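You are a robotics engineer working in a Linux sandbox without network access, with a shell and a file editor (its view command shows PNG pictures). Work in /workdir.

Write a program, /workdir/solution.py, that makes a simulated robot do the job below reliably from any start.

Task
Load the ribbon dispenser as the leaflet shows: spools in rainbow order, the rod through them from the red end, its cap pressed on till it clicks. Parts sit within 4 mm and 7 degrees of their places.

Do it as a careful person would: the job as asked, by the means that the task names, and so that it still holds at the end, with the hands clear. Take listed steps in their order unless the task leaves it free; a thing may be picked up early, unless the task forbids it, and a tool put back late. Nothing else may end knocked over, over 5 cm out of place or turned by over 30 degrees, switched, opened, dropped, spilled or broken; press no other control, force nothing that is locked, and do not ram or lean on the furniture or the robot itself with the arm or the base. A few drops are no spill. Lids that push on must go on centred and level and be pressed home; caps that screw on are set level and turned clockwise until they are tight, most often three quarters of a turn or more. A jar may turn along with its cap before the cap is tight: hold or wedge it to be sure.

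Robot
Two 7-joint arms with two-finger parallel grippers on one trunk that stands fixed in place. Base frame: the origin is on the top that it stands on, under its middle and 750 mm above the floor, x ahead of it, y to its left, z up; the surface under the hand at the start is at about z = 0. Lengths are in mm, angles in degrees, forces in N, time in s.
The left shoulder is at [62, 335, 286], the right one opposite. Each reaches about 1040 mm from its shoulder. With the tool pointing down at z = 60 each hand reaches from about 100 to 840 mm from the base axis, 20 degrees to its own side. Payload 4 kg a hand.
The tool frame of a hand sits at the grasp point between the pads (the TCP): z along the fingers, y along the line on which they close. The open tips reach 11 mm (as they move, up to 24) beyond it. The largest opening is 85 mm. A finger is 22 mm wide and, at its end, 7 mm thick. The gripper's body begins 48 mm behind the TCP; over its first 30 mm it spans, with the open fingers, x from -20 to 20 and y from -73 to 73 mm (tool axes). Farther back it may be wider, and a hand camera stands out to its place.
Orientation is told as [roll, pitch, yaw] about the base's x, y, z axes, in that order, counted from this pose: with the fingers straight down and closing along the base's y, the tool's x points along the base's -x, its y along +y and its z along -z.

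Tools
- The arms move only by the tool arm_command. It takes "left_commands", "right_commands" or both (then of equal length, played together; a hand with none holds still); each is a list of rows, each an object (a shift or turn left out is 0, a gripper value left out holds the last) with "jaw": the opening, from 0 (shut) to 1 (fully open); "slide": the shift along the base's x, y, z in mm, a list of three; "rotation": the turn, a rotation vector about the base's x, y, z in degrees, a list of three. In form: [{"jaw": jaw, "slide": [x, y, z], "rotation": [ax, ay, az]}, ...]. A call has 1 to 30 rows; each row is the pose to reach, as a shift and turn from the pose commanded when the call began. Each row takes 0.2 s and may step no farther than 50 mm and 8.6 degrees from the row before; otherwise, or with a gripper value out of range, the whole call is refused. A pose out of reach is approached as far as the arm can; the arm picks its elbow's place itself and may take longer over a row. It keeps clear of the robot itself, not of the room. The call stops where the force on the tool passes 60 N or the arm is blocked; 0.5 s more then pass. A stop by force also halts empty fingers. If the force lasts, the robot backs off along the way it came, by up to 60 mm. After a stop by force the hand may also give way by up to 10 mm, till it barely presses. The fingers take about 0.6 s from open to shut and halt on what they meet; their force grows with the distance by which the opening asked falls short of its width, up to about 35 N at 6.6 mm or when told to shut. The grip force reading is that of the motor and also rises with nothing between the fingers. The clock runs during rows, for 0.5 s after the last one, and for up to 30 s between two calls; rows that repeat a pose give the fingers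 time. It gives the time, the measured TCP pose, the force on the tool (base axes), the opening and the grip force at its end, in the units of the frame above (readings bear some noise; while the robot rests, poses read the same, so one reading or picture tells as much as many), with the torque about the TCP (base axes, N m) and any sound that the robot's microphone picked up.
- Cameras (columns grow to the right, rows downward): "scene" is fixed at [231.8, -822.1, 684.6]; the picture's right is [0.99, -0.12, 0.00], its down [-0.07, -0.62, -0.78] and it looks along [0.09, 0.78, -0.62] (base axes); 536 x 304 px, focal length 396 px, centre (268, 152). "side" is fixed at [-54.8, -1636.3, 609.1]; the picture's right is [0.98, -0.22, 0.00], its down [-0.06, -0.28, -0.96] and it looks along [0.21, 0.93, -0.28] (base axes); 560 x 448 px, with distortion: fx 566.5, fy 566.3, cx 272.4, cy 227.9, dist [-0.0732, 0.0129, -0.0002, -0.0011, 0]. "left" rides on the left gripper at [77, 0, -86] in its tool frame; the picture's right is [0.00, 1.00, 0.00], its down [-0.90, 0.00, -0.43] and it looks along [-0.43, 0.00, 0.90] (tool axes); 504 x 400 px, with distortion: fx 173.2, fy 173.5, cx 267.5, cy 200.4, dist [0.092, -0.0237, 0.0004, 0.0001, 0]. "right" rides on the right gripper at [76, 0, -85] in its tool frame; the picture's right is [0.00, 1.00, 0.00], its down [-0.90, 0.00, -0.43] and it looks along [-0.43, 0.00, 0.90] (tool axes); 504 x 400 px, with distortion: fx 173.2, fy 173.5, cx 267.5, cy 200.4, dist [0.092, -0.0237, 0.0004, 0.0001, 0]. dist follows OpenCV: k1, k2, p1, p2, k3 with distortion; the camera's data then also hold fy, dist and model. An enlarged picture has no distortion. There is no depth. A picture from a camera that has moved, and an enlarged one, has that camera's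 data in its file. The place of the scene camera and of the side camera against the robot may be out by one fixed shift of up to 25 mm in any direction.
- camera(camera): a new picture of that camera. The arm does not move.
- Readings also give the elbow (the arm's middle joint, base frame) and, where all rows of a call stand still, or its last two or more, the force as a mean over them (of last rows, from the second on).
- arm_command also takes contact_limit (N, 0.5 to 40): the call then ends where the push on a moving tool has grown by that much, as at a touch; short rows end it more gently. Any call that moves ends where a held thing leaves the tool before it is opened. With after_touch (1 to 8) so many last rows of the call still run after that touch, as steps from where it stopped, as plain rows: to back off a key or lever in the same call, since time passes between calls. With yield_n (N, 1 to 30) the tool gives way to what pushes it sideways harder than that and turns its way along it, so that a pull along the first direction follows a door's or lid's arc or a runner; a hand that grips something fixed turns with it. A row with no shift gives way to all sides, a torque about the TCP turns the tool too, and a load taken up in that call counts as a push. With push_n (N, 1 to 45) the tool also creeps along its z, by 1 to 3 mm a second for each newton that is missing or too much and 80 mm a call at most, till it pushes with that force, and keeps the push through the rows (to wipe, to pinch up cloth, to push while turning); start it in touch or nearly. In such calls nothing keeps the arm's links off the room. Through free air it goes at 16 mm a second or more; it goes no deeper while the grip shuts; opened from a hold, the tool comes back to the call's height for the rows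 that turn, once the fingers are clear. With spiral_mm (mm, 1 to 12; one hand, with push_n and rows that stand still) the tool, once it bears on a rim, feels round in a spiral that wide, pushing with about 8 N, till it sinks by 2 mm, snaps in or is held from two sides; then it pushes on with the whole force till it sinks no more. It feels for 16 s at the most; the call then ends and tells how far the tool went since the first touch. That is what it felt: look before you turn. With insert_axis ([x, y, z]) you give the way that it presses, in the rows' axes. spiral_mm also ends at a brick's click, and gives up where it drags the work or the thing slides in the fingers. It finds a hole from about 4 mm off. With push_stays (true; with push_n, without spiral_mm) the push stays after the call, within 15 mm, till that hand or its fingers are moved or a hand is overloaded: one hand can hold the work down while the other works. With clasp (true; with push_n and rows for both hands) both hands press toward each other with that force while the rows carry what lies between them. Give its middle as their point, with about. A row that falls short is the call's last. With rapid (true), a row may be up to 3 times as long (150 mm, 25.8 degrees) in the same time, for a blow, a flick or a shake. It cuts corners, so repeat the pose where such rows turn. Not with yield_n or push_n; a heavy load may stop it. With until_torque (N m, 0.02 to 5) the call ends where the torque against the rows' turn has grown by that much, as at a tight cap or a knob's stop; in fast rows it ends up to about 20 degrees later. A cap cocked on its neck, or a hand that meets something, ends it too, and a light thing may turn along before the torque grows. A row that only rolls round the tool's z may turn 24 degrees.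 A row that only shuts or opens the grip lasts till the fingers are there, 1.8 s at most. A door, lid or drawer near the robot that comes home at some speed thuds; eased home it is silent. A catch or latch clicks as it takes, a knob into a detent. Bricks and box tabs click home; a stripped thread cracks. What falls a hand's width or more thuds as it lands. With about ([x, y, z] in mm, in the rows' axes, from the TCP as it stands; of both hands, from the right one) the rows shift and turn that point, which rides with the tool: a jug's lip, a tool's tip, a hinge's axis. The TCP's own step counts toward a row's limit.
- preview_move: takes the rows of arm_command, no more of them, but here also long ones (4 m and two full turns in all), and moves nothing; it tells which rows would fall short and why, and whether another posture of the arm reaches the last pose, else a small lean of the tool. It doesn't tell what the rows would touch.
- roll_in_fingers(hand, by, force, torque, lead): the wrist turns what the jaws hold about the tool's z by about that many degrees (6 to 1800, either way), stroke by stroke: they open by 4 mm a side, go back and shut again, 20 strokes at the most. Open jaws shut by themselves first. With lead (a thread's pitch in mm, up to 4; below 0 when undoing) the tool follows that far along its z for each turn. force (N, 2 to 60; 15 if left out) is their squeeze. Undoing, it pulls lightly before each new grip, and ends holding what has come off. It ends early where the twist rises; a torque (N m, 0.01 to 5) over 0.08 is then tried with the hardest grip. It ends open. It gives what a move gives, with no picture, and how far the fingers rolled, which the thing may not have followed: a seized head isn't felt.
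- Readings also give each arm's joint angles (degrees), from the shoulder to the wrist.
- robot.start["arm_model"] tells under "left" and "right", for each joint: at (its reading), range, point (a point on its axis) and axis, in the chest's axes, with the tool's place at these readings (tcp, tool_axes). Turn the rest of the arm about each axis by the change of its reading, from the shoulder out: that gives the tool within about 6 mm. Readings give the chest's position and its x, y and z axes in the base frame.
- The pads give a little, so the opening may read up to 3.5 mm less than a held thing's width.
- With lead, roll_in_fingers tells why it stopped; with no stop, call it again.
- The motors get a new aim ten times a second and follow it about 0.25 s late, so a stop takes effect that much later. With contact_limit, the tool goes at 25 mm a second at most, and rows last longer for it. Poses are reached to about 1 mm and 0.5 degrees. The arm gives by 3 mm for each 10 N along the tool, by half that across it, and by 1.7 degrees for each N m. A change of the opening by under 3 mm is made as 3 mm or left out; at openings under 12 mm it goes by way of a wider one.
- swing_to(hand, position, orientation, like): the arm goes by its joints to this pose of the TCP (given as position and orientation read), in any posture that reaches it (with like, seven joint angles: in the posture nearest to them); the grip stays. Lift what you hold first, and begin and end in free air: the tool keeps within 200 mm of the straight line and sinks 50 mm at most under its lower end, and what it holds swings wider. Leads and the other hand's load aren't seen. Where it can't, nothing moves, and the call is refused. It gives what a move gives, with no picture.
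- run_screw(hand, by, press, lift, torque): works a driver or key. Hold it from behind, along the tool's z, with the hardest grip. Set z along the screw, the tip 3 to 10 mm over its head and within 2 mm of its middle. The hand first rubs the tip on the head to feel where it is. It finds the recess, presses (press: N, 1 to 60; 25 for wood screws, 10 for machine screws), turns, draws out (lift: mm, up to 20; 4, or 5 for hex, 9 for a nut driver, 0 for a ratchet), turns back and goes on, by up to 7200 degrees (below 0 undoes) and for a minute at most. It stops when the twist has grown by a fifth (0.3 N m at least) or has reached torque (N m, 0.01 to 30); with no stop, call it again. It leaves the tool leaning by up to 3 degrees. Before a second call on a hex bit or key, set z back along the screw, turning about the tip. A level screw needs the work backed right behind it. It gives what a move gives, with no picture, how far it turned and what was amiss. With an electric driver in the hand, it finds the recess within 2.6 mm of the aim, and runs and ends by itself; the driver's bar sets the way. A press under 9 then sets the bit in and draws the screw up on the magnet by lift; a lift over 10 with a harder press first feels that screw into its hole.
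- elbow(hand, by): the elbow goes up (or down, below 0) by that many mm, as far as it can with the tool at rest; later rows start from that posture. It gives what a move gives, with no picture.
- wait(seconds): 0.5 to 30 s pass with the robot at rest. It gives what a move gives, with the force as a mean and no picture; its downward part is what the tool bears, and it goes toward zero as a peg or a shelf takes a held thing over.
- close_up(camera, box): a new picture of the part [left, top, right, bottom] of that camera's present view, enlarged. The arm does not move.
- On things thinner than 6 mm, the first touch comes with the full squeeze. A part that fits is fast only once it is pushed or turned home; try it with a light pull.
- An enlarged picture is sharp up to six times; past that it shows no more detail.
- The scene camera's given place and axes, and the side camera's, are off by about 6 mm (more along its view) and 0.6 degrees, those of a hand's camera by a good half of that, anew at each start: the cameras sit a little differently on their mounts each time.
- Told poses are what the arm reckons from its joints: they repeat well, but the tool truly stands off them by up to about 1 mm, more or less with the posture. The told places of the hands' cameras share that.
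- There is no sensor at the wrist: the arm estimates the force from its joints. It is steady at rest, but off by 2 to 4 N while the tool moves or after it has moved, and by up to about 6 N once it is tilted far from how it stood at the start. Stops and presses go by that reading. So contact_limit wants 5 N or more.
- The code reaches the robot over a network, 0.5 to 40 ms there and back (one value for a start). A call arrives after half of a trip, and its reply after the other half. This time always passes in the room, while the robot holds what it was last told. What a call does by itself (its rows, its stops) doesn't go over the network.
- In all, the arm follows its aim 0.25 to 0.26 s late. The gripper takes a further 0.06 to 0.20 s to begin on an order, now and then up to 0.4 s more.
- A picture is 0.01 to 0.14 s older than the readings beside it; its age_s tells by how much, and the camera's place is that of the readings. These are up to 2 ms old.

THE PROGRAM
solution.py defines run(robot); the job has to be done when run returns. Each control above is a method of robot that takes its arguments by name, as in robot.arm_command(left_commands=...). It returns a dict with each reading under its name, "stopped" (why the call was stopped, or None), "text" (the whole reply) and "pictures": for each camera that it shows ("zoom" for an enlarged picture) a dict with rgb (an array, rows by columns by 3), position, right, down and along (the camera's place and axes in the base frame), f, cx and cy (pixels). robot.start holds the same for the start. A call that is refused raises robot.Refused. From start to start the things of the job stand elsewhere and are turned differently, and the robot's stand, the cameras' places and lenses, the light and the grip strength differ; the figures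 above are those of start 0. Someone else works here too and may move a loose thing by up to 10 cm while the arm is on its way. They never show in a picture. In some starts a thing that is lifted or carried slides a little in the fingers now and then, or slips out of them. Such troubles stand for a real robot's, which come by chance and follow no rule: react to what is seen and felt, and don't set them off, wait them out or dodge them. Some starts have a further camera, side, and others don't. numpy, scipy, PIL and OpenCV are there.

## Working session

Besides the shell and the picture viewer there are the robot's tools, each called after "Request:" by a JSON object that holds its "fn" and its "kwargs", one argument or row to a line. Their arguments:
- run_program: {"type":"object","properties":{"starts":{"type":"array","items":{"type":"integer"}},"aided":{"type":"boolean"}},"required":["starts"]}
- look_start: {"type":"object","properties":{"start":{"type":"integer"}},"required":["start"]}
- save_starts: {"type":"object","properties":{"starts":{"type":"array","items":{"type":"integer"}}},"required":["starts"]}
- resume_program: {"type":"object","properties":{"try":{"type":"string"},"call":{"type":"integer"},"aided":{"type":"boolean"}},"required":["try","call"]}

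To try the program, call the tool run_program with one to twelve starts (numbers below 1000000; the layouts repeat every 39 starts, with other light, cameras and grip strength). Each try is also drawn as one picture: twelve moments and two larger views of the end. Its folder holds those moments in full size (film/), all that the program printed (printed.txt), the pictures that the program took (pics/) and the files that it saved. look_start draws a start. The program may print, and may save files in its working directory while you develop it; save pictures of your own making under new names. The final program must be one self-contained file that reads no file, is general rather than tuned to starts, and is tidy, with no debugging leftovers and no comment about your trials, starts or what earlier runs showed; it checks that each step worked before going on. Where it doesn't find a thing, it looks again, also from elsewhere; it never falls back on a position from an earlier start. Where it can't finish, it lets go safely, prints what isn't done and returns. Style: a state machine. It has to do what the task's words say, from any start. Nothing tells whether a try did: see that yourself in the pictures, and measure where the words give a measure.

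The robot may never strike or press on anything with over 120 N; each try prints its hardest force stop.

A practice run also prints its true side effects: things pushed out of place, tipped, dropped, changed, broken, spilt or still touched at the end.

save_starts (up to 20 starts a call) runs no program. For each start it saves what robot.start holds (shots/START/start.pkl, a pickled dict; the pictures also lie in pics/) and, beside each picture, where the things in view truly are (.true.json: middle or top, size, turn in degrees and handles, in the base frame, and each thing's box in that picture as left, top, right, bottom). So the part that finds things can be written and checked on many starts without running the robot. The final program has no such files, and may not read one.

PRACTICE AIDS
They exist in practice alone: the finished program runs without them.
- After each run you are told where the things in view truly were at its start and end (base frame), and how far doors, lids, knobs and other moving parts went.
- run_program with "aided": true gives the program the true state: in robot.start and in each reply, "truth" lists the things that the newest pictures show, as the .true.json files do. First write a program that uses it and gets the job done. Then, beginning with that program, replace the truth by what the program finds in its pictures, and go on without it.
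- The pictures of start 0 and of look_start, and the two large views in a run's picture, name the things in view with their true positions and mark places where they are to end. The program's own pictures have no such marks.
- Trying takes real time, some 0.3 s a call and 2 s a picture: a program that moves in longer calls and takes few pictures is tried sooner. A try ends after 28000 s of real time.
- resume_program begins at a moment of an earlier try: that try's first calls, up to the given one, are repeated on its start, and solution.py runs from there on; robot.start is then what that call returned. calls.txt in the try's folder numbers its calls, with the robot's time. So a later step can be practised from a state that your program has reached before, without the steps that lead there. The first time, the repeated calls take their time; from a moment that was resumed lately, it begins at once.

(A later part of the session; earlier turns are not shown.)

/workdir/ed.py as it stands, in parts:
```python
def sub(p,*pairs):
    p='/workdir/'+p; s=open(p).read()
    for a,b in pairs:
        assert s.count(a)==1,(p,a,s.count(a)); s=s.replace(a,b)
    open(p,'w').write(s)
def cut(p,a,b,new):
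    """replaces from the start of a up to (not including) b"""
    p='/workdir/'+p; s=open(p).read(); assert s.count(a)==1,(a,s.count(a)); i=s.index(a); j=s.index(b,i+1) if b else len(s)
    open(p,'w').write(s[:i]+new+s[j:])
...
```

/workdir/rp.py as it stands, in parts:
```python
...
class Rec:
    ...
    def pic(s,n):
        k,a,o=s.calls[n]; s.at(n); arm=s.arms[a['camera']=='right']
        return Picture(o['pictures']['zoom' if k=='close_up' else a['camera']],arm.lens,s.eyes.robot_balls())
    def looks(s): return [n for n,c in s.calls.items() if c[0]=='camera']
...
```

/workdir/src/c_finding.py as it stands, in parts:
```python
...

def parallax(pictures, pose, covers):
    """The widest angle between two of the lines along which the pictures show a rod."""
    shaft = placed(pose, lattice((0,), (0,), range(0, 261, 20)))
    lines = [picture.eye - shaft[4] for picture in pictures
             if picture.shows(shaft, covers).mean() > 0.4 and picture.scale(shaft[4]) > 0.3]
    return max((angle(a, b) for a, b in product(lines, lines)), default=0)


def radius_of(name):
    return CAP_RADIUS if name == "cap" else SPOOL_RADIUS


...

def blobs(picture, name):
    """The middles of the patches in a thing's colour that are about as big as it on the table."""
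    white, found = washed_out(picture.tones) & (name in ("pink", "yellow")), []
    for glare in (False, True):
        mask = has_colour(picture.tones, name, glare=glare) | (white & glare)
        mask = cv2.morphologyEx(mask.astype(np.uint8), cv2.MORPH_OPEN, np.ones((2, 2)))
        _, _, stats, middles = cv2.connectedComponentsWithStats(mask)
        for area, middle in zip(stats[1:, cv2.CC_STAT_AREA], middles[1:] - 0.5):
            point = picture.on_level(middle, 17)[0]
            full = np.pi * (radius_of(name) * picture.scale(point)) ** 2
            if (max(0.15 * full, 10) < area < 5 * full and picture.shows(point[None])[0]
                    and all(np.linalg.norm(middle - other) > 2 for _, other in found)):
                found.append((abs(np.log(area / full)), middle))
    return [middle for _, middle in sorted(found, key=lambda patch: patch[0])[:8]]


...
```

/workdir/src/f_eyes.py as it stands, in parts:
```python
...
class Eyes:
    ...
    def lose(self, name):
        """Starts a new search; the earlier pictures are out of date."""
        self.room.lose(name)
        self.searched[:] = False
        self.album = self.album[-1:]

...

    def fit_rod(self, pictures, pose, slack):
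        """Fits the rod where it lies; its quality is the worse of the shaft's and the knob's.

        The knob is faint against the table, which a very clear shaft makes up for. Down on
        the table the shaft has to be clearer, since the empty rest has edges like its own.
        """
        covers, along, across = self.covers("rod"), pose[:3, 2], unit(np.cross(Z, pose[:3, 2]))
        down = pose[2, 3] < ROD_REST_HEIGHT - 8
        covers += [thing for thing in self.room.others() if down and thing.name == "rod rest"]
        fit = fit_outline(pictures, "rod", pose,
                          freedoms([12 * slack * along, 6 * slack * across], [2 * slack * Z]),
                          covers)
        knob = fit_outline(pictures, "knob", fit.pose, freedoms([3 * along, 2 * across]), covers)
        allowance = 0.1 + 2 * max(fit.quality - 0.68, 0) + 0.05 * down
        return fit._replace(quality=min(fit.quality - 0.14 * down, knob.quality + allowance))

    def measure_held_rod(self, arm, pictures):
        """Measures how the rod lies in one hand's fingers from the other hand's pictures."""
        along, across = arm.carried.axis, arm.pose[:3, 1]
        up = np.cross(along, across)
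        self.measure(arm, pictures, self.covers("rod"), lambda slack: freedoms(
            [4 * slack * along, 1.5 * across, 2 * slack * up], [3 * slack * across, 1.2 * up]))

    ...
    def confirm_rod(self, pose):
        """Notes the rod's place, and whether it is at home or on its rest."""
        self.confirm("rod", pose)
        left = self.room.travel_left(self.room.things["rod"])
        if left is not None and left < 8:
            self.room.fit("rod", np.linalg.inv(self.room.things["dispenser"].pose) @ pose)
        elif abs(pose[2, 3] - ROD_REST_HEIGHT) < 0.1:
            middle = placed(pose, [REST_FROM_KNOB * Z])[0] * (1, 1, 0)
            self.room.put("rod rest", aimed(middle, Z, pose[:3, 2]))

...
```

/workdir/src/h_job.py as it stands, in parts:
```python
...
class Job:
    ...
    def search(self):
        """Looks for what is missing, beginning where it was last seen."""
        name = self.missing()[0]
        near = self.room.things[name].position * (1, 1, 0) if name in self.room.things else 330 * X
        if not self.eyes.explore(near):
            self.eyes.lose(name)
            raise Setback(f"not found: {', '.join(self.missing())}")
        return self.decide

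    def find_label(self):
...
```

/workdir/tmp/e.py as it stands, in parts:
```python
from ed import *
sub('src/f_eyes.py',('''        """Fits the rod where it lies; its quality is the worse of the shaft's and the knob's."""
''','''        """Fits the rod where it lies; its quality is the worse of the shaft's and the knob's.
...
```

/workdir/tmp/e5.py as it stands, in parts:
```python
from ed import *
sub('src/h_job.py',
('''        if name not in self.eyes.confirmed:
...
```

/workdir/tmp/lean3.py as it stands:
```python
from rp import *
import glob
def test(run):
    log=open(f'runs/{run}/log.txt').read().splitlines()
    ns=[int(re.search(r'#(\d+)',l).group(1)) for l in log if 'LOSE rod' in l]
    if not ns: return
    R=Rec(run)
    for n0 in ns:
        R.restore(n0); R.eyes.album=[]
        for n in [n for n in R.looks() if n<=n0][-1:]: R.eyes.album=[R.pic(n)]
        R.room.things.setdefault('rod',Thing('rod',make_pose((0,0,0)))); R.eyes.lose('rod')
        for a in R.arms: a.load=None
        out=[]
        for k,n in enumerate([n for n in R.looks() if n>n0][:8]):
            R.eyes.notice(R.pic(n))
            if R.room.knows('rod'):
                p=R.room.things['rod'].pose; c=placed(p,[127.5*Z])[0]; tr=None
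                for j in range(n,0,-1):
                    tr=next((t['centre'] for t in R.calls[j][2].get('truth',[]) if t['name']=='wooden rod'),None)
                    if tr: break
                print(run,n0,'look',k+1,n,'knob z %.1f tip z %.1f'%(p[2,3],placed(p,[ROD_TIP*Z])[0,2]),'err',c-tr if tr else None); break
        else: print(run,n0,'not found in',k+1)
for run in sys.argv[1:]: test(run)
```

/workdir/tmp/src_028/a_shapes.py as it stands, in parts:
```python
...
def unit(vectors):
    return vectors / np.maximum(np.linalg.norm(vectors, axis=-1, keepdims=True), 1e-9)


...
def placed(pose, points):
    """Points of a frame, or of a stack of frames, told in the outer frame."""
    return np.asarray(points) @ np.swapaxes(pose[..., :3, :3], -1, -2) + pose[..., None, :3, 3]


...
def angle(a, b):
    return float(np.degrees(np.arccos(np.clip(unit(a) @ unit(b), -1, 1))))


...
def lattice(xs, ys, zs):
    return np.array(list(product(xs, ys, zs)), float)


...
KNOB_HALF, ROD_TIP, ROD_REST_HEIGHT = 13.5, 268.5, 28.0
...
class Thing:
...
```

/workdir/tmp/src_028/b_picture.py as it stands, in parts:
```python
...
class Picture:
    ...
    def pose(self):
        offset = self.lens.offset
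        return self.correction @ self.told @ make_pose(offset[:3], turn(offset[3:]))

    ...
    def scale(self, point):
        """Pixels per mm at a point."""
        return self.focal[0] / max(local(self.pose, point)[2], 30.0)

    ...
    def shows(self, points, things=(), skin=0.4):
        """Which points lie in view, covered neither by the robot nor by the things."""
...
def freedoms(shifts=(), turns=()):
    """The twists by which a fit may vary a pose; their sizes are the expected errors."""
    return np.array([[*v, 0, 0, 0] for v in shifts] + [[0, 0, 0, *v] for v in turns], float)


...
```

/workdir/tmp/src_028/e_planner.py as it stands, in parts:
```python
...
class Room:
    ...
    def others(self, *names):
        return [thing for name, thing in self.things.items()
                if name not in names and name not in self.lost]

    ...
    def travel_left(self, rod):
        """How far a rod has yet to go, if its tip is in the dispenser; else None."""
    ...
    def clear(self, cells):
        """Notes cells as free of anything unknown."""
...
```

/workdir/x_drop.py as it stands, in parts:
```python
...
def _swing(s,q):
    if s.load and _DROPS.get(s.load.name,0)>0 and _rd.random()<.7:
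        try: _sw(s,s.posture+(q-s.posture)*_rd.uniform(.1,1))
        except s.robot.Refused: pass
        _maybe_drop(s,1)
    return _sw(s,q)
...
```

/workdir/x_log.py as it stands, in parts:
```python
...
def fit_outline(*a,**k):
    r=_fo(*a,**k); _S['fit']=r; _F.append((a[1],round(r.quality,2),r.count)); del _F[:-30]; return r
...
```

```bash
cd /workdir && cat > tmp/e1.py <<'E'
from ed import *
cut('src/f_eyes.py','    def fit_rod(self, pictures, pose, slack):','    def measure_held_rod(','''    def fit_rod(self, pictures, pose, slack):
        """Fits the rod where it lies; its quality is the worse of the shaft's and the knob's.

        The knob is faint against the table, which a very clear shaft makes up for. A stray
        rod's shaft has to be clearer, since the empty rest has edges like its own.
        """
        covers, along, across = self.covers("rod"), pose[:3, 2], unit(np.cross(Z, pose[:3, 2]))
        stray = not on_rest(pose) and self.room.travel_left(Thing("rod", pose)) is None
        covers += [thing for thing in self.room.others() if stray and thing.name == "rod rest"]
        fit = fit_outline(pictures, "rod", pose,
                          freedoms([12 * slack * along, 6 * slack * across], [2 * slack * Z]),
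                          covers)
        knob = fit_outline(pictures, "knob", fit.pose, freedoms([3 * along, 2 * across]), covers)
        allowance = 0.1 + 2 * max(fit.quality - 0.68, 0) + 0.05 * stray
        return fit._replace(quality=min(fit.quality - 0.14 * stray, knob.quality + allowance))

''')
sub('src/f_eyes.py',('''        elif abs(pose[2, 3] - ROD_REST_HEIGHT) < 0.1:''','''        elif on_rest(pose):'''))
sub('src/c_finding.py',('''def blobs(picture, name):''','''def on_rest(pose):
    """Whether a rod's pose is level at the height of its rest."""
    return np.allclose(placed(pose, [0 * Z, ROD_TIP * Z])[:, 2], ROD_REST_HEIGHT, atol=0.1)


def blobs(picture, name):'''))
sub('src/h_job.py',('''            self.eyes.lose(name)
            arm.load = None
''','''            self.eyes.lose(name)
            self.eyes.album.clear()
            arm.load = None
'''))
sub('tmp/lean3.py',("""        for n in [n for n in R.looks() if n<=n0][-1:]: R.eyes.album=[R.pic(n)]
""","""        if not any(f'#{n0} STATE recover' in l for l in log): R.eyes.album=[R.pic(n) for n in R.looks() if n<=n0][-1:]
"""))
E
./py tmp/e1.py; ./build.sh devtools.py x_log.py; echo 011_start23 015_start13 015_start4 018_start34 018_start35 030_start333 030_start340 030_start341 030_start342 030_start343 030_start346 029_start330 029_start331 029_start332 029_start333 029_start334 029_start335 020_start65 020_start61| xargs -n 1 -P 2 ./py tmp/lean3.py 2>&1 | cut -c1-150 | sort | uniq | head -50
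```

```text
2716 solution.py
011_start23 221 look 2 227 knob z 39.4 tip z 39.4 err [-1.4  0.3  0.4]
015_start13 55 look 3 74 knob z 28.0 tip z 28.0 err [-0.4  1.8  0. ]
015_start13 63 look 3 81 knob z 28.0 tip z 28.0 err [-0.8  1.7  0. ]
015_start4 105 look 1 114 knob z 28.0 tip z 28.0 err [-0.8  0.8  0. ]
015_start4 114 look 3 131 knob z 28.0 tip z 28.0 err [-0.8  0.8  0. ]
018_start34 134 look 7 158 knob z 28.0 tip z 28.0 err [-0.4  0.6  0. ]
018_start35 9 look 1 11 knob z 28.0 tip z 28.0 err [0.1 0.3 0. ]
020_start61 247 look 2 254 knob z 11.6 tip z 3.6 err [-0.8  1.8 -0.2]
020_start61 254 look 1 258 knob z 12.0 tip z 4.0 err [-0.4  1.9  0.2]
020_start65 295 look 2 299 knob z 11.4 tip z 3.4 err [ -0.7   8.  -20.4]
029_start330 236 look 2 240 knob z 11.8 tip z 3.8 err [ 0.1 -0.4  0. ]
029_start331 300 look 2 305 knob z 11.8 tip z 3.8 err [-1.3 -0.9 -0. ]
029_start331 305 look 1 307 knob z 12.0 tip z 4.0 err [-0.   0.2  0.2]
029_start332 275 look 2 280 knob z 12.1 tip z 4.1 err [0.5 1.  0.3]
029_start332 280 look 1 283 knob z 12.1 tip z 4.1 err [0.9 1.  0.3]
029_start333 229 look 2 239 knob z 17.0 tip z 85.9 err [ 0.8 -1.8  2.7]
029_start334 269 look 4 283 knob z 13.4 tip z 46.4 err [ 0.3 -0.7  0.1]
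029_start334 333 look 2 342 knob z 13.2 tip z 37.5 err [-1.5 -2.7 -4.3]
029_start335 235 look 2 240 knob z 34.8 tip z 34.4 err [ 0.8 -0.   0.6]
030_start333 203 look 2 209 knob z 12.0 tip z 4.0 err [0.9 1.5 0.2]
030_start333 229 look 2 237 knob z 12.0 tip z 4.0 err [0.8 1.2 0.2]
030_start333 256 look 2 261 knob z 11.7 tip z 3.7 err [-0.8 -0.5 -0.1]
030_start340 181 look 2 186 knob z 11.1 tip z 3.1 err [-0.   2.1 -0.7]
030_start341 222 look 2 227 knob z 13.9 tip z 68.8 err [ 1. -1. -0.]
030_start341 243 look 2 252 knob z 11.8 tip z 3.8 err [ 1.3 -0.5  0. ]
030_start341 274 look 2 278 knob z 11.9 tip z 3.9 err [ 0.9 -2.4 -3.9]
030_start342 183 look 2 188 knob z 11.9 tip z 3.9 err [-0.2 -1.   0.1]
030_start342 198 look 2 204 knob z 12.0 tip z 4.0 err [-1.   0.1  0.2]
030_start342 230 look 2 235 knob z 12.0 tip z 4.0 err [  8.  -19.4   0.2]
030_start343 191 look 2 196 knob z 11.7 tip z 3.7 err [-0.6 -0.3 -0.1]
030_start343 210 look 2 215 knob z 11.9 tip z 3.9 err [-1.   0.5  0.1]
030_start343 227 look 2 232 knob z 11.8 tip z 3.8 err [-6.9 37.4 -0. ]
030_start346 226 look 2 233 knob z 11.6 tip z 3.6 err [-0.5  0.8 -0.2]
030_start346 242 look 2 247 knob z 44.4 tip z 15.3 err [  4.3 -26.6   3.6]
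```

```bash
cd /workdir && cat > tmp/e1.py <<'E'
from ed import *
cut('src/c_finding.py','def parallax(','def radius_of(','''def parallax(pictures, pose, covers):
    """The widest angle between two of the lines along which the pictures show a rod's knob."""
    knob_end = placed(pose, lattice((0,), (0,), range(-20, 61, 20)))
    lines = [picture.eye - pose[:3, 3] for picture in pictures
             if picture.shows(knob_end, covers).mean() > 0.7 and picture.scale(knob_end[-1]) > 0.3]
    return max((angle(a, b) for a, b in product(lines, lines)), default=0)


''')
E
./py tmp/e1.py; ./build.sh devtools.py x_log.py; echo  015_start13 015_start4 018_start34 018_start35 030_start333 030_start340 030_start341 030_start342 030_start343 030_start346 029_start330 029_start331 029_start332 029_start333 029_start334 029_start335 020_start65 020_start61| xargs -n 1 -P 2 ./py tmp/lean3.py 2>&1 | cut -c1-150 | sort | uniq | head -50
```

```text
2716 solution.py
015_start13 55 look 1 63 knob z 28.0 tip z 28.0 err [-0.   2.1  0. ]
015_start13 63 look 2 74 knob z 28.0 tip z 28.0 err [-0.6  1.9  0. ]
015_start4 105 look 1 114 knob z 28.0 tip z 28.0 err [-0.8  0.8  0. ]
015_start4 114 not found in 8
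018_start34 134 not found in 8
018_start35 9 look 1 11 knob z 28.0 tip z 28.0 err [0.1 0.3 0. ]
020_start61 247 look 2 254 knob z 11.6 tip z 3.6 err [-0.8  1.8 -0.2]
020_start61 254 look 1 258 knob z 12.0 tip z 4.0 err [-0.4  1.9  0.2]
020_start65 295 look 2 299 knob z 11.4 tip z 3.4 err [ -0.7   8.  -20.4]
029_start330 236 look 3 242 knob z 11.8 tip z 3.8 err [ 0.3 -0.3  0. ]
029_start331 300 look 4 309 knob z 11.8 tip z 3.8 err [-1.4  1.3  0. ]
029_start331 305 look 2 309 knob z 11.8 tip z 3.8 err [-0.1  0.2  0. ]
029_start332 275 look 3 283 knob z 12.1 tip z 4.1 err [0.7 0.8 0.3]
029_start332 280 look 2 285 knob z 12.1 tip z 4.1 err [0.7 0.8 0.3]
029_start333 229 look 2 239 knob z 17.0 tip z 85.9 err [ 0.8 -1.8  2.7]
029_start334 269 not found in 8
029_start334 333 look 6 354 knob z 12.0 tip z 4.0 err [ -4.1  -1.9 -20.8]
029_start335 235 look 2 240 knob z 34.8 tip z 34.4 err [ 0.8 -0.   0.6]
030_start333 203 look 2 209 knob z 12.0 tip z 4.0 err [0.9 1.5 0.2]
030_start333 229 look 2 237 knob z 12.0 tip z 4.0 err [0.8 1.2 0.2]
030_start333 256 look 3 266 knob z 12.1 tip z 4.1 err [-0.8 -0.5  0.3]
030_start340 181 look 2 186 knob z 11.1 tip z 3.1 err [-0.   2.1 -0.7]
030_start341 222 look 2 227 knob z 13.9 tip z 68.8 err [ 1. -1. -0.]
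030_start341 243 look 2 252 knob z 11.8 tip z 3.8 err [ 1.3 -0.5  0. ]
030_start341 274 look 2 278 knob z 11.9 tip z 3.9 err [ 0.9 -2.4 -3.9]
030_start342 183 look 2 188 knob z 11.9 tip z 3.9 err [-0.2 -1.   0.1]
030_start342 198 look 2 204 knob z 12.0 tip z 4.0 err [-1.   0.1  0.2]
030_start342 230 look 3 243 knob z 12.0 tip z 4.0 err [-0.4 -0.7  0.2]
030_start343 191 look 2 196 knob z 11.7 tip z 3.7 err [-0.6 -0.3 -0.1]
030_start343 210 look 2 215 knob z 11.9 tip z 3.9 err [-1.   0.5  0.1]
030_start343 227 look 3 236 knob z 11.9 tip z 3.9 err [0.4 0.7 0.1]
030_start346 226 look 2 233 knob z 11.6 tip z 3.6 err [-0.5  0.8 -0.2]
030_start346 242 look 4 252 knob z 11.8 tip z 3.8 err [  2.1   1.1 -19. ]
```

```bash
cd /workdir && cat > tmp/e1.py <<'E'
from ed import *
cut('src/c_finding.py','def parallax(','def radius_of(','''def parallax(pictures, pose, covers):
    """The widest angle between two of the lines along which the pictures show a rod."""
    rod = placed(pose, lattice((0,), (0,), range(0, 261, 20)))
    lines = [picture.eye - rod[4] for picture in pictures
             if picture.shows(rod, covers).mean() > 0.4 and picture.scale(rod[4]) > 0.3]
    return max((angle(a, b) for a, b in product(lines, lines)), default=0)


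''')
E
./py tmp/e1.py; echo "_DROPLIST=dict(rod=3)" > tmp/dl.py; sed -i 's/_rd.random()<.7/_rd.random()<.9/' x_drop.py; ./build.sh devtools.py x_log.py tmp/dl.py x_drop.py
```

```text
2734 solution.py
```

Request:
{"fn": "run_program", "kwargs": {
  "starts": [340,346,347,348,349,350,351,352],
  "aided": true
}}

```text
start 340: the program ran to its end; ended at 569 s after 314 calls; force stops 0; side effects: none; picture: runs/031_start340/film.png
truly, at the start (base frame, mm): ribbon dispenser middle [250.0, -73.0, 29.0], turned 124.0 degrees; red spool middle [374.0, -284.0, 11.0], turned 130.0 degrees; orange spool middle [309.0, 213.0, 11.0], turned -159.0 degrees; yellow spool middle [151.0, -263.0, 11.0], turned -10.0 degrees; green spool middle [241.0, 123.0, 11.0], turned 8.0 degrees; teal spool middle [451.0, 356.0, 11.0], turned 27.0 degrees; blue spool middle [238.0, -217.0, 11.0], turned -156.0 degrees; purple spool middle [110.0, 201.0, 11.0], turned 84.0 degrees; pink spool middle [586.0, -285.0, 11.0], turned 117.0 degrees; wooden rod middle [435.0, -18.0, 28.0], turned -162.0 degrees; end cap middle [415.0, -212.0, 13.0], turned -88.0 degrees; leaflet middle [624.0, 43.0, 133.0], turned -72.0 degrees; rod rest middle [430.0, -4.0, 15.0], turned -72.0 degrees; flameless candle middle [501.0, -639.0, 32.0], turned -79.0 degrees; candle cup middle [402.0, -658.0, 9.0], turned -79.0 degrees; corner post middle [456.0, -749.0, 80.0], turned 11.0 degrees
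truly, at the end (base frame, mm): ribbon dispenser middle [249.0, -74.0, 29.0], turned 123.0 degrees; red spool middle [301.0, -154.0, 39.0], turned -147.0 degrees; orange spool middle [286.0, -131.0, 39.0], turned -147.0 degrees; yellow spool middle [271.0, -108.0, 39.0], turned -147.0 degrees; green spool middle [256.0, -85.0, 39.0], turned 33.0 degrees; teal spool middle [241.0, -62.0, 39.0], turned 33.0 degrees; blue spool middle [226.0, -39.0, 39.0], turned -147.0 degrees; purple spool middle [211.0, -16.0, 39.0], turned 33.0 degrees; pink spool middle [196.0, 7.0, 39.0], turned 33.0 degrees; wooden rod middle [251.0, -78.0, 39.0], turned 33.0 degrees; end cap middle [175.0, 39.0, 39.0], turned -147.0 degrees; rod rest middle [430.0, -4.0, 15.0], turned -72.0 degrees; corner post middle [397.0, -761.0, 80.0], turned -79.0 degrees; candle cup middle [402.0, -658.0, 9.0], turned -79.0 degrees; corner post middle [456.0, -749.0, 80.0], turned 11.0 degrees; flameless candle middle [501.0, -639.0, 32.0], turned -79.0 degrees
aim (rod): test drop
aim (rod): test drop
aim (rod): test drop
Done: the spools are in rainbow order, the rod is through them and its cap is on.
t=569 calls=309 wall=578
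peak MB 344 (-1, -1) (-1, -1) (-1, -1)

start 346: the program ran to its end; ended at 658 s after 361 calls; force stops 0; side effects: none; picture: runs/031_start346/film.png
truly, at the start (base frame, mm): ribbon dispenser middle [187.0, -188.0, 29.0], turned -135.0 degrees; red spool middle [408.0, -327.0, 11.0], turned -5.0 degrees; orange spool middle [199.0, -22.0, 11.0], turned 79.0 degrees; yellow spool middle [507.0, -405.0, 11.0], turned 127.0 degrees; green spool middle [340.0, 175.0, 11.0], turned 64.0 degrees; teal spool middle [313.0, 311.0, 11.0], turned -38.0 degrees; blue spool middle [225.0, -285.0, 11.0], turned -107.0 degrees; purple spool middle [218.0, 182.0, 11.0], turned 56.0 degrees; pink spool middle [315.0, -223.0, 11.0], turned 139.0 degrees; wooden rod middle [432.0, -93.0, 28.0], turned -171.0 degrees; end cap middle [209.0, -391.0, 13.0], turned -28.0 degrees; flameless candle middle [501.0, -709.0, 32.0], turned -79.0 degrees; leaflet middle [627.0, -60.0, 133.0], turned -81.0 degrees; candle cup middle [403.0, -729.0, 9.0], turned -79.0 degrees; corner post middle [456.0, -820.0, 80.0], turned 11.0 degrees; corner post middle [397.0, -831.0, 80.0], turned -79.0 degrees
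truly, at the end (base frame, mm): ribbon dispenser middle [272.0, -125.0, 29.0], turned -88.0 degrees; red spool middle [269.0, -29.0, 39.0], turned 2.0 degrees; orange spool middle [270.0, -56.0, 39.0], turned 2.0 degrees; yellow spool middle [271.0, -84.0, 39.0], turned 2.0 degrees; green spool middle [272.0, -111.0, 39.0], turned 2.0 degrees; teal spool middle [273.0, -139.0, 40.0], turned 2.0 degrees; blue spool middle [274.0, -166.0, 39.0], turned -178.0 degrees; purple spool middle [275.0, -193.0, 39.0], turned 2.0 degrees; pink spool middle [276.0, -222.0, 39.0], turned -178.0 degrees; wooden rod middle [272.0, -119.0, 39.0], turned -178.0 degrees; end cap middle [277.0, -259.0, 39.0], turned 2.0 degrees; rod rest middle [429.0, -78.0, 15.0], turned -81.0 degrees; leaflet middle [627.0, -60.0, 133.0], turned -81.0 degrees
aim (rod): test drop
aim (rod): test drop
aim (rod): test drop
fetch (cap): the fingers closed to 0 mm
Done: the spools are in rainbow order, the rod is through them and its cap is on.
t=658 calls=357 wall=670
peak MB 348 (-1, -1) (-1, -1) (-1, -1)

start 347: the program ran to its end; ended at 155 s after 113 calls; force stops 0; side effects: none; picture: runs/031_start347/film.png
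truly, at the start (base frame, mm): ribbon dispenser middle [276.0, -124.0, 29.0], turned -76.0 degrees; red spool middle [229.0, -343.0, 11.0], turned 56.0 degrees; orange spool middle [402.0, 169.0, 11.0], turned 120.0 degrees; yellow spool middle [216.0, -441.0, 11.0], turned 58.0 degrees; green spool middle [195.0, 128.0, 11.0], turned -83.0 degrees; teal spool middle [256.0, 201.0, 11.0], turned -91.0 degrees; blue spool middle [392.0, -424.0, 11.0], turned -38.0 degrees; purple spool middle [327.0, 88.0, 11.0], turned 64.0 degrees; pink spool middle [555.0, -395.0, 11.0], turned 7.0 degrees; wooden rod middle [388.0, -98.0, 28.0], turned -166.0 degrees; end cap middle [448.0, -347.0, 13.0], turned 106.0 degrees; leaflet middle [581.0, -51.0, 133.0], turned -76.0 degrees; rod rest middle [384.0, -83.0, 15.0], turned -76.0 degrees; flameless candle middle [465.0, -745.0, 32.0], turned -79.0 degrees; candle cup middle [367.0, -764.0, 9.0], turned -79.0 degrees; corner post middle [421.0, -855.0, 80.0], turned 11.0 degrees
truly, at the end (base frame, mm): ribbon dispenser middle [232.0, -167.0, 29.0], turned -70.0 degrees; red spool middle [229.0, -343.0, 11.0], turned 56.0 degrees; orange spool middle [402.0, 169.0, 11.0], turned 120.0 degrees; yellow spool middle [216.0, -441.0, 11.0], turned 58.0 degrees; green spool middle [195.0, 128.0, 11.0], turned -83.0 degrees; teal spool middle [256.0, 201.0, 11.0], turned -91.0 degrees; blue spool middle [392.0, -424.0, 11.0], turned -38.0 degrees; purple spool middle [327.0, 88.0, 11.0], turned 64.0 degrees; pink spool middle [555.0, -395.0, 11.0], turned 7.0 degrees; wooden rod middle [388.0, -98.0, 28.0], turned -166.0 degrees; end cap middle [448.0, -347.0, 13.0], turned 106.0 degrees; rod rest middle [384.0, -83.0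, 15.0], turned -76.0 degrees; flameless candle middle [465.0, -745.0, 32.0], turned -79.0 degrees; leaflet middle [581.0, -51.0, 133.0], turned -76.0 degrees; candle cup middle [367.0, -764.0, 9.0], turned -79.0 degrees
fetch (red): stopped in row 2 (left hand): the force on the tool changed by as much as was asked; the commanded pose now lies on the row's line, as far along as the tool got
fetch (red): stopped in row 2 (left hand): the force on the tool changed by as much as was asked; the commanded pose now lies on the row's line, as far along as the tool got
fetch (red): stopped in row 2 (left hand): the force on the tool changed by as much as was asked; the commanded pose now lies on the row's line, as far along as the tool got
fetch (red): stopped in row 2 (left hand): the force on the tool changed by as much as was asked; the commanded pose now lies on the row's line, as far along as the tool got
fetch (red): stopped in row 2 (left hand): the force on the tool changed by as much as was asked; the commanded pose now lies on the row's line, as far along as the tool got
fetch (red): stopped in row 2 (left hand): the force on the tool changed by as much as was asked; the commanded pose now lies on the row's line, as far along as the tool got
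fetch (red): stopped in row 2 (left hand): the force on the tool changed by as much as was asked; the commanded pose now lies on the row's line, as far along as the tool got
fetch (red): stopped in row 2 (left hand): the force on the tool changed by as much as was asked; the commanded pose now lies on the row's line, as far along as the tool got
fetch (red): stopped in row 2 (left hand): the force on the tool changed by as much as was asked; the commanded pose now lies on the row's line, as far along as the tool got
fetch (red): stopped in row 2 (left hand): the force on the tool changed by as much as was asked; the commanded pose now lies on the row's line, as far along as the tool got
fetch (red): stopped in row 3 (left hand): the force on the tool changed by as much as was asked; the commanded pose now lies on the row's line, as far along as the tool got
fetch (red): stopped in row 3 (left hand): the force on the tool changed by as much as was asked; the commanded pose now lies on the row's line, as far along as the tool got
Not done: red, orange, yellow, green, teal, blue, purple, pink, rod, cap
t=155 calls=113 wall=142
peak MB 296 (-1, -1) (-1, -1) (-1, -1)

start 348: the program ran to its end; ended at 590 s after 302 calls; force stops 0; side effects: none; picture: runs/031_start348/film.png
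truly, at the start (base frame, mm): ribbon dispenser middle [295.0, -35.0, 29.0], turned -79.0 degrees; red spool middle [406.0, -380.0, 11.0], turned -27.0 degrees; orange spool middle [221.0, 197.0, 11.0], turned -118.0 degrees; yellow spool middle [326.0, -311.0, 11.0], turned -34.0 degrees; green spool middle [137.0, 63.0, 11.0], turned 111.0 degrees; teal spool middle [293.0, 372.0, 11.0], turned -97.0 degrees; blue spool middle [216.0, -339.0, 11.0], turned -102.0 degrees; purple spool middle [363.0, 282.0, 11.0], turned 109.0 degrees; pink spool middle [398.0, -211.0, 11.0], turned -79.0 degrees; wooden rod middle [409.0, -13.0, 28.0], turned -169.0 degrees; end cap middle [138.0, -118.0, 13.0], turned -157.0 degrees; leaflet middle [603.0, 25.0, 133.0], turned -79.0 degrees; rod rest middle [405.0, 2.0, 15.0], turned -79.0 degrees; flameless candle middle [465.0, -674.0, 32.0], turned -79.0 degrees; corner post middle [421.0, -785.0, 80.0], turned 11.0 degrees; candle cup middle [367.0, -693.0, 9.0], turned -79.0 degrees
truly, at the end (base frame, mm): ribbon dispenser middle [225.0, -173.0, 29.0], turned -94.0 degrees; red spool middle [231.0, -76.0, 39.0], turned -4.0 degrees; orange spool middle [230.0, -104.0, 39.0], turned 176.0 degrees; yellow spool middle [228.0, -133.0, 39.0], turned -4.0 degrees; green spool middle [226.0, -159.0, 39.0], turned 176.0 degrees; teal spool middle [224.0, -187.0, 40.0], turned -4.0 degrees; blue spool middle [222.0, -215.0, 40.0], turned -4.0 degrees; purple spool middle [221.0, -242.0, 39.0], turned -4.0 degrees; pink spool middle [219.0, -269.0, 39.0], turned -4.0 degrees; wooden rod middle [244.0, 144.0, 8.0], turned 12.0 degrees; end cap middle [138.0, -118.0, 13.0], turned -157.0 degrees; rod rest middle [406.0, 2.0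, 15.0], turned -80.0 degrees; leaflet middle [603.0, 25.0, 133.0], turned -79.0 degrees; flameless candle middle [465.0, -674.0, 32.0], turned -79.0 degrees; candle cup middle [367.0, -693.0, 9.0], turned -79.0 degrees; corner post middle [421.0, -785.0, 80.0], turned 11.0 degrees
aim (rod): test drop
fetch (rod): no arm has a free way there
fetch (rod): no arm has a free way there
fetch (rod): no arm has a free way there
fetch (rod): no arm has a free way there
fetch (rod): the fingers closed to 0 mm
aim (rod): test drop
aim (rod): test drop
Not done: rod, cap
t=590 calls=299 wall=585
peak MB 357 (-1, -1) (-1, -1) (-1, -1)

start 349: the program ran to its end; ended at 727 s after 374 calls; force stops 0; side effects: none; picture: runs/031_start349/film.png
truly, at the start (base frame, mm): ribbon dispenser middle [333.0, -75.0, 29.0], turned -79.0 degrees; red spool middle [486.0, -329.0, 11.0], turned -26.0 degrees; orange spool middle [328.0, 313.0, 11.0], turned -31.0 degrees; yellow spool middle [371.0, -481.0, 11.0], turned -133.0 degrees; green spool middle [303.0, 143.0, 11.0], turned -105.0 degrees; teal spool middle [395.0, 198.0, 11.0], turned -47.0 degrees; blue spool middle [424.0, -244.0, 11.0], turned 121.0 degrees; purple spool middle [113.0, 26.0, 11.0], turned -126.0 degrees; pink spool middle [251.0, -209.0, 11.0], turned -109.0 degrees; wooden rod middle [446.0, -52.0, 28.0], turned -169.0 degrees; end cap middle [167.0, -168.0, 13.0], turned 48.0 degrees; leaflet middle [640.0, -12.0, 133.0], turned -79.0 degrees; rod rest middle [442.0, -37.0, 15.0], turned -79.0 degrees
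truly, at the end (base frame, mm): ribbon dispenser middle [331.0, -73.0, 29.0], turned -77.0 degrees; red spool middle [310.0, 21.0, 39.0], turned -167.0 degrees; orange spool middle [316.0, -6.0, 39.0], turned -167.0 degrees; yellow spool middle [322.0, -32.0, 39.0], turned -167.0 degrees; green spool middle [328.0, -60.0, 39.0], turned 13.0 degrees; teal spool middle [334.0, -86.0, 39.0], turned -167.0 degrees; blue spool middle [340.0, -114.0, 40.0], turned 13.0 degrees; purple spool middle [346.0, -141.0, 39.0], turned -167.0 degrees; pink spool middle [352.0, -167.0, 39.0], turned -167.0 degrees; wooden rod middle [329.0, -68.0, 39.0], turned 12.0 degrees; end cap middle [359.0, -204.0, 39.0], turned -168.0 degrees; rod rest middle [443.0, -37.0, 15.0], turned -79.0 degrees; leaflet middle [640.0, -12.0, 133.0], turned -79.0 degrees
aim (rod): test drop
aim (rod): test drop
aim (rod): test drop
aim (rod): no arm has a free way there
fetch (cap): the fingers closed to 0 mm
Done: the spools are in rainbow order, the rod is through them and its cap is on.
t=727 calls=368 wall=824
peak MB 354 (-1, -1) (-1, -1) (-1, -1)

start 350: the program ran to its end; ended at 1111 s after 564 calls; force stops 0; side effects: none; picture: runs/031_start350/film.png
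truly, at the start (base frame, mm): ribbon dispenser middle [454.0, 310.0, 29.0], turned 36.0 degrees; red spool middle [393.0, 125.0, 11.0], turned 23.0 degrees; orange spool middle [877.0, 185.0, 11.0], turned -15.0 degrees; yellow spool middle [237.0, 239.0, 11.0], turned -22.0 degrees; green spool middle [728.0, 229.0, 11.0], turned 66.0 degrees; teal spool middle [654.0, 102.0, 11.0], turned 52.0 degrees; blue spool middle [322.0, 26.0, 11.0], turned -132.0 degrees; purple spool middle [774.0, -6.0, 11.0], turned -154.0 degrees; pink spool middle [183.0, 148.0, 11.0], turned -93.0 degrees; wooden rod middle [522.0, -15.0, 28.0], turned 105.0 degrees; end cap middle [223.0, -79.0, 13.0], turned -164.0 degrees; rod rest middle [537.0, -10.0, 15.0], turned -165.0 degrees; leaflet middle [574.0, -206.0, 133.0], turned -165.0 degrees
truly, at the end (base frame, mm): ribbon dispenser middle [551.0, 180.0, 29.0], turned 50.0 degrees; red spool middle [489.0, 106.0, 39.0], turned -40.0 degrees; orange spool middle [507.0, 127.0, 39.0], turned -40.0 degrees; yellow spool middle [524.0, 148.0, 39.0], turned -40.0 degrees; green spool middle [541.0, 169.0, 39.0], turned 140.0 degrees; teal spool middle [560.0, 190.0, 40.0], turned 140.0 degrees; blue spool middle [578.0, 212.0, 39.0], turned -40.0 degrees; purple spool middle [595.0, 233.0, 39.0], turned -40.0 degrees; pink spool middle [612.0, 253.0, 40.0], turned -40.0 degrees; wooden rod middle [547.0, 175.0, 39.0], turned -40.0 degrees; end cap middle [636.0, 282.0, 39.0], turned 140.0 degrees; rod rest middle [566.0, 36.0, 15.0], turned 178.0 degrees
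seat (red): stopped (left hand): the held thing left the tool; the commanded pose is now the measured one
seat (orange): stopped (left hand): the held thing left the tool; the commanded pose is now the measured one
seat (blue): stopped (left hand): the held thing left the tool; the commanded pose is now the measured one
seat (pink): stopped (right hand): the held thing left the tool; the commanded pose is now the measured one
aim (rod): test drop
aim (rod): test drop
fetch (rod): the fingers closed to 0 mm
aim (rod): test drop
aim (rod): no arm has a free way there
aim (rod): no arm has a free way there
aim (rod): no arm has a free way there
brace (cap): stopped (left hand): the held thing left the tool; the commanded pose is now the measured one
fetch (cap): stopped in row 4 (left hand): the held thing left the tool; the commanded pose is now the measured one
Done: the spools are in rainbow order, the rod is through them and its cap is on.
t=1111 calls=559 wall=1100
peak MB 418 (-1, -1) (-1, -1) (-1, -1)

start 351: the program ran to its end; ended at 652 s after 326 calls; force stops 0; side effects: none; picture: runs/031_start351/film.png
truly, at the start (base frame, mm): ribbon dispenser middle [332.0, -74.0, 29.0], turned -78.0 degrees; red spool middle [180.0, -294.0, 11.0], turned 172.0 degrees; orange spool middle [266.0, 184.0, 11.0], turned -171.0 degrees; yellow spool middle [156.0, -207.0, 11.0], turned 126.0 degrees; green spool middle [128.0, 25.0, 11.0], turned 19.0 degrees; teal spool middle [414.0, 193.0, 11.0], turned 48.0 degrees; blue spool middle [358.0, -367.0, 11.0], turned 161.0 degrees; purple spool middle [287.0, 341.0, 11.0], turned -46.0 degrees; pink spool middle [439.0, -328.0, 11.0], turned 64.0 degrees; wooden rod middle [445.0, -50.0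, 28.0], turned -168.0 degrees; end cap middle [446.0, -232.0, 13.0], turned 15.0 degrees; leaflet middle [639.0, -9.0, 133.0], turned -78.0 degrees; rod rest middle [442.0, -35.0, 15.0], turned -78.0 degrees; flameless candle middle [501.0, -709.0, 32.0], turned -79.0 degrees; candle cup middle [403.0, -729.0, 9.0], turned -79.0 degrees
truly, at the end (base frame, mm): ribbon dispenser middle [336.0, -73.0, 29.0], turned -79.0 degrees; red spool middle [318.0, 21.0, 40.0], turned -169.0 degrees; orange spool middle [323.0, -6.0, 39.0], turned -169.0 degrees; yellow spool middle [328.0, -33.0, 39.0], turned -169.0 degrees; green spool middle [333.0, -60.0, 39.0], turned -169.0 degrees; teal spool middle [339.0, -87.0, 39.0], turned 11.0 degrees; blue spool middle [344.0, -114.0, 39.0], turned -169.0 degrees; purple spool middle [349.0, -142.0, 39.0], turned -169.0 degrees; pink spool middle [355.0, -169.0, 39.0], turned 11.0 degrees; wooden rod middle [335.0, -68.0, 39.0], turned 11.0 degrees; end cap middle [362.0, -205.0, 39.0], turned -169.0 degrees; rod rest middle [442.0, -35.0, 15.0], turned -78.0 degrees; leaflet middle [639.0, -9.0, 133.0], turned -78.0 degrees; burner cap middle [287.0, 757.0, 185.0], turned -79.0 degrees; burner grate middle [170.0, 734.0, 185.0], turned -79.0 degrees
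aim (rod): test drop
aim (rod): test drop
aim (rod): test drop
Done: the spools are in rainbow order, the rod is through them and its cap is on.
t=652 calls=324 wall=739
peak MB 365 (-1, -1) (-1, -1) (-1, -1)

start 352: the program ran to its end; ended at 592 s after 327 calls; force stops 0; side effects: none; picture: runs/031_start352/film.png
truly, at the start (base frame, mm): ribbon dispenser middle [495.0, 98.0, 29.0], turned -163.0 degrees; red spool middle [380.0, 276.0, 11.0], turned 79.0 degrees; orange spool middle [795.0, 249.0, 11.0], turned 11.0 degrees; yellow spool middle [292.0, 56.0, 11.0], turned 49.0 degrees; green spool middle [590.0, 259.0, 11.0], turned -124.0 degrees; teal spool middle [721.0, 191.0, 11.0], turned -2.0 degrees; blue spool middle [217.0, -19.0, 11.0], turned -6.0 degrees; purple spool middle [707.0, 346.0, 11.0], turned 31.0 degrees; pink spool middle [326.0, 203.0, 11.0], turned 5.0 degrees; wooden rod middle [528.0, -12.0, 28.0], turned 107.0 degrees; end cap middle [170.0, 131.0, 13.0], turned 43.0 degrees; rod rest middle [542.0, -7.0, 15.0], turned -163.0 degrees; leaflet middle [586.0, -202.0, 133.0], turned -163.0 degrees
truly, at the end (base frame, mm): ribbon dispenser middle [497.0, 101.0, 29.0], turned -163.0 degrees; red spool middle [589.0, 129.0, 39.0], turned 107.0 degrees; orange spool middle [563.0, 121.0, 39.0], turned -73.0 degrees; yellow spool middle [536.0, 113.0, 39.0], turned 107.0 degrees; green spool middle [510.0, 105.0, 39.0], turned 107.0 degrees; teal spool middle [484.0, 97.0, 39.0], turned -73.0 degrees; blue spool middle [458.0, 89.0, 40.0], turned -73.0 degrees; purple spool middle [432.0, 80.0, 39.0], turned -73.0 degrees; pink spool middle [405.0, 72.0, 39.0], turned 107.0 degrees; wooden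 rod middle [502.0, 102.0, 39.0], turned 107.0 degrees; end cap middle [369.0, 61.0, 39.0], turned 107.0 degrees; rod rest middle [542.0, -7.0, 15.0], turned -162.0 degrees; leaflet middle [586.0, -202.0, 133.0], turned -163.0 degrees
aim (rod): test drop
aim (rod): test drop
aim (rod): test drop
Done: the spools are in rainbow order, the rod is through them and its cap is on.
t=592 calls=324 wall=585
peak MB 352 (-1, -1) (-1, -1) (-1, -1)
```

```bash
cd /workdir && sed -n '14,62p' runs/031_start347/log.txt | cut -c1-230; grep -n "" runs/031_start347/calls.txt | sed -n '22,36p' | cut -c1-260
```

```text
  31.0 #12   reach right 1.9 [471.6 -38.  255.5] [-1.8  1.7 -9.7] dq 2
  31.0 #13   look dis:2.1 gre:0.5 ora:1.5 pin:1.7 pur:1.5 red:4.5 rod:2.6 tea:0.6 | lost [] votes 1.3 leaf
  31.0 #13 STATE find_label red
  37.8 #15   reach left 0.7 [ 201.2 -131.6  160.6] [ 3.7  0.  -9.3] dq 1
  37.8 #16   look blu:3.0 cap:3.6 dis:0.4 gre:0.5 ora:2.4 pur:0.8 red:0.9 rod:2.7 tea:1.1 yel:2.3 | lost [] votes 2.3 leaf
  37.8 #16 STATE fetch red
  44.4 #18   reach left 6.6 [ 238.1 -338.9   89.3] [-6.1 -3.5 -7.1] dq 1
  45.5 #20   look red:0.6 yel:1.0 | lost [] votes 2.3 leaf
  48.3 #22    ! arm_command stopped in row 2 (left hand): the force on the tool changed by as much [] [array([ 1.7, -0.3,  5.1]), array([1.3, 0.2, 0.2])]
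  48.3 #22   glide off [-0.7 -0.7 24.5] [-0.  -0.2  0. ]
  48.3 #22 SETBACK stopped in row 2 (left hand): the force on the tool changed by as much as was asked; the commanded pose now lies on the row's line, as far along as the tool got
  48.3 #22 STATE recover red
  51.4 #25 STATE fetch red
  53.4 #26   reach left 6.7 [ 239.2 -337.7   89.6] [-6.1 -3.5 -7.1] dq 0
  54.5 #28   look red:0.9 yel:1.3 | lost [] votes 2.3 leaf
  57.4 #30    ! arm_command stopped in row 2 (left hand): the force on the tool changed by as much [] [array([-0.5,  0.7,  3.7]), array([1.2, 0.1, 0.2])]
  57.4 #30   glide off [-1.4 -0.7 22.7] [-0.   0.1  0. ]
  57.4 #30 SETBACK stopped in row 2 (left hand): the force on the tool changed by as much as was asked; the commanded pose now lies on the row's line, as far along as the tool got
  57.4 #30 STATE recover red
  60.5 #33 STATE fetch red
  62.4 #34   reach left 6.7 [ 239.7 -338.1   90. ] [-6.1 -3.5 -7.1] dq 1
  63.7 #36   look red:0.4 yel:0.6 | lost [] votes 2.3 leaf
  66.5 #38    ! arm_command stopped in row 2 (left hand): the force on the tool changed by as much [] [array([-0.9, -1.1,  5.3]), array([1.3, 0.4, 0.3])]
  66.5 #38   glide off [-1.3 -0.9 21.1] [ 0.1  0.2 -0. ]
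  66.5 #38 SETBACK stopped in row 2 (left hand): the force on the tool changed by as much as was asked; the commanded pose now lies on the row's line, as far along as the tool got
  66.5 #38 STATE recover red
  69.7 #41 STATE fetch red
  71.5 #42   reach left 6.7 [ 239.4 -338.1   89.6] [-6.1 -3.5 -7. ] dq 0
  73.0 #44   look red:0.8 yel:1.3 | lost [] votes 2.3 leaf
  75.9 #46    ! arm_command stopped in row 2 (left hand): the force on the tool changed by as much [] [array([ 0.3, -1. ,  4.7]), array([1.2, 0.3, 0.2])]
  75.9 #46   glide off [-0.7 -1.5 20.7] [ 0.  -0.2 -0. ]
  75.9 #46 SETBACK stopped in row 2 (left hand): the force on the tool changed by as much as was asked; the commanded pose now lies on the row's line, as far along as the tool got
  75.9 #46 STATE recover red
  79.0 #49 STATE fetch red
  80.9 #50   reach left 6.7 [ 239.1 -337.9   90. ] [-6.1 -3.5 -7.1] dq 0
  82.0 #52   look red:0.8 yel:1.1 | lost [] votes 2.3 leaf
  85.1 #54    ! arm_command stopped in row 2 (left hand): the force on the tool changed by as much [] [array([1. , 0.8, 4.3]), array([1. , 0.1, 0.3])]
  85.1 #54   glide off [-1.1 -1.2 18.3] [-0.   0.1  0. ]
  85.1 #54 SETBACK stopped in row 2 (left hand): the force on the tool changed by as much as was asked; the commanded pose now lies on the row's line, as far along as the tool got
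  85.1 #54 STATE recover red
  88.2 #57 STATE fetch red
  90.1 #58   reach left 6.7 [ 239.  -337.9   89.9] [-6.1 -3.6 -7. ] dq 1
  91.4 #60   look red:0.4 yel:0.5 | lost [] votes 2.3 leaf
  94.6 #62    ! arm_command stopped in row 2 (left hand): the force on the tool changed by as much [] [array([-2. ,  1.4,  4.3]), array([1.1, 0.1, 0.5])]
  94.6 #62   glide off [-1.4 -0.8 15.8] [ 0.3 -0.  -0.1]
  94.6 #62 SETBACK stopped in row 2 (left hand): the force on the tool changed by as much as was asked; the commanded pose now lies on the row's line, as far along as the tool got
  94.6 #62 STATE recover red
  97.8 #65 STATE fetch red
  99.6 #66   reach left 6.7 [ 238.  -337.8   89.5] [-6.1 -3.5 -7.1] dq 1
22:22 48.3 s arm_command
23:23 49.4 s arm_command
24:24 50.3 s arm_command
25:25 51.4 s arm_command
26:26 53.4 s swing_to
27:27 54.5 s arm_command
28:28 54.5 s camera
29:29 55.8 s arm_command
30:30 57.4 s arm_command
31:31 58.5 s arm_command
32:32 59.4 s arm_command
33:33 60.5 s arm_command
34:34 62.4 s swing_to
35:35 63.7 s arm_command
36:36 63.7 s camera
```

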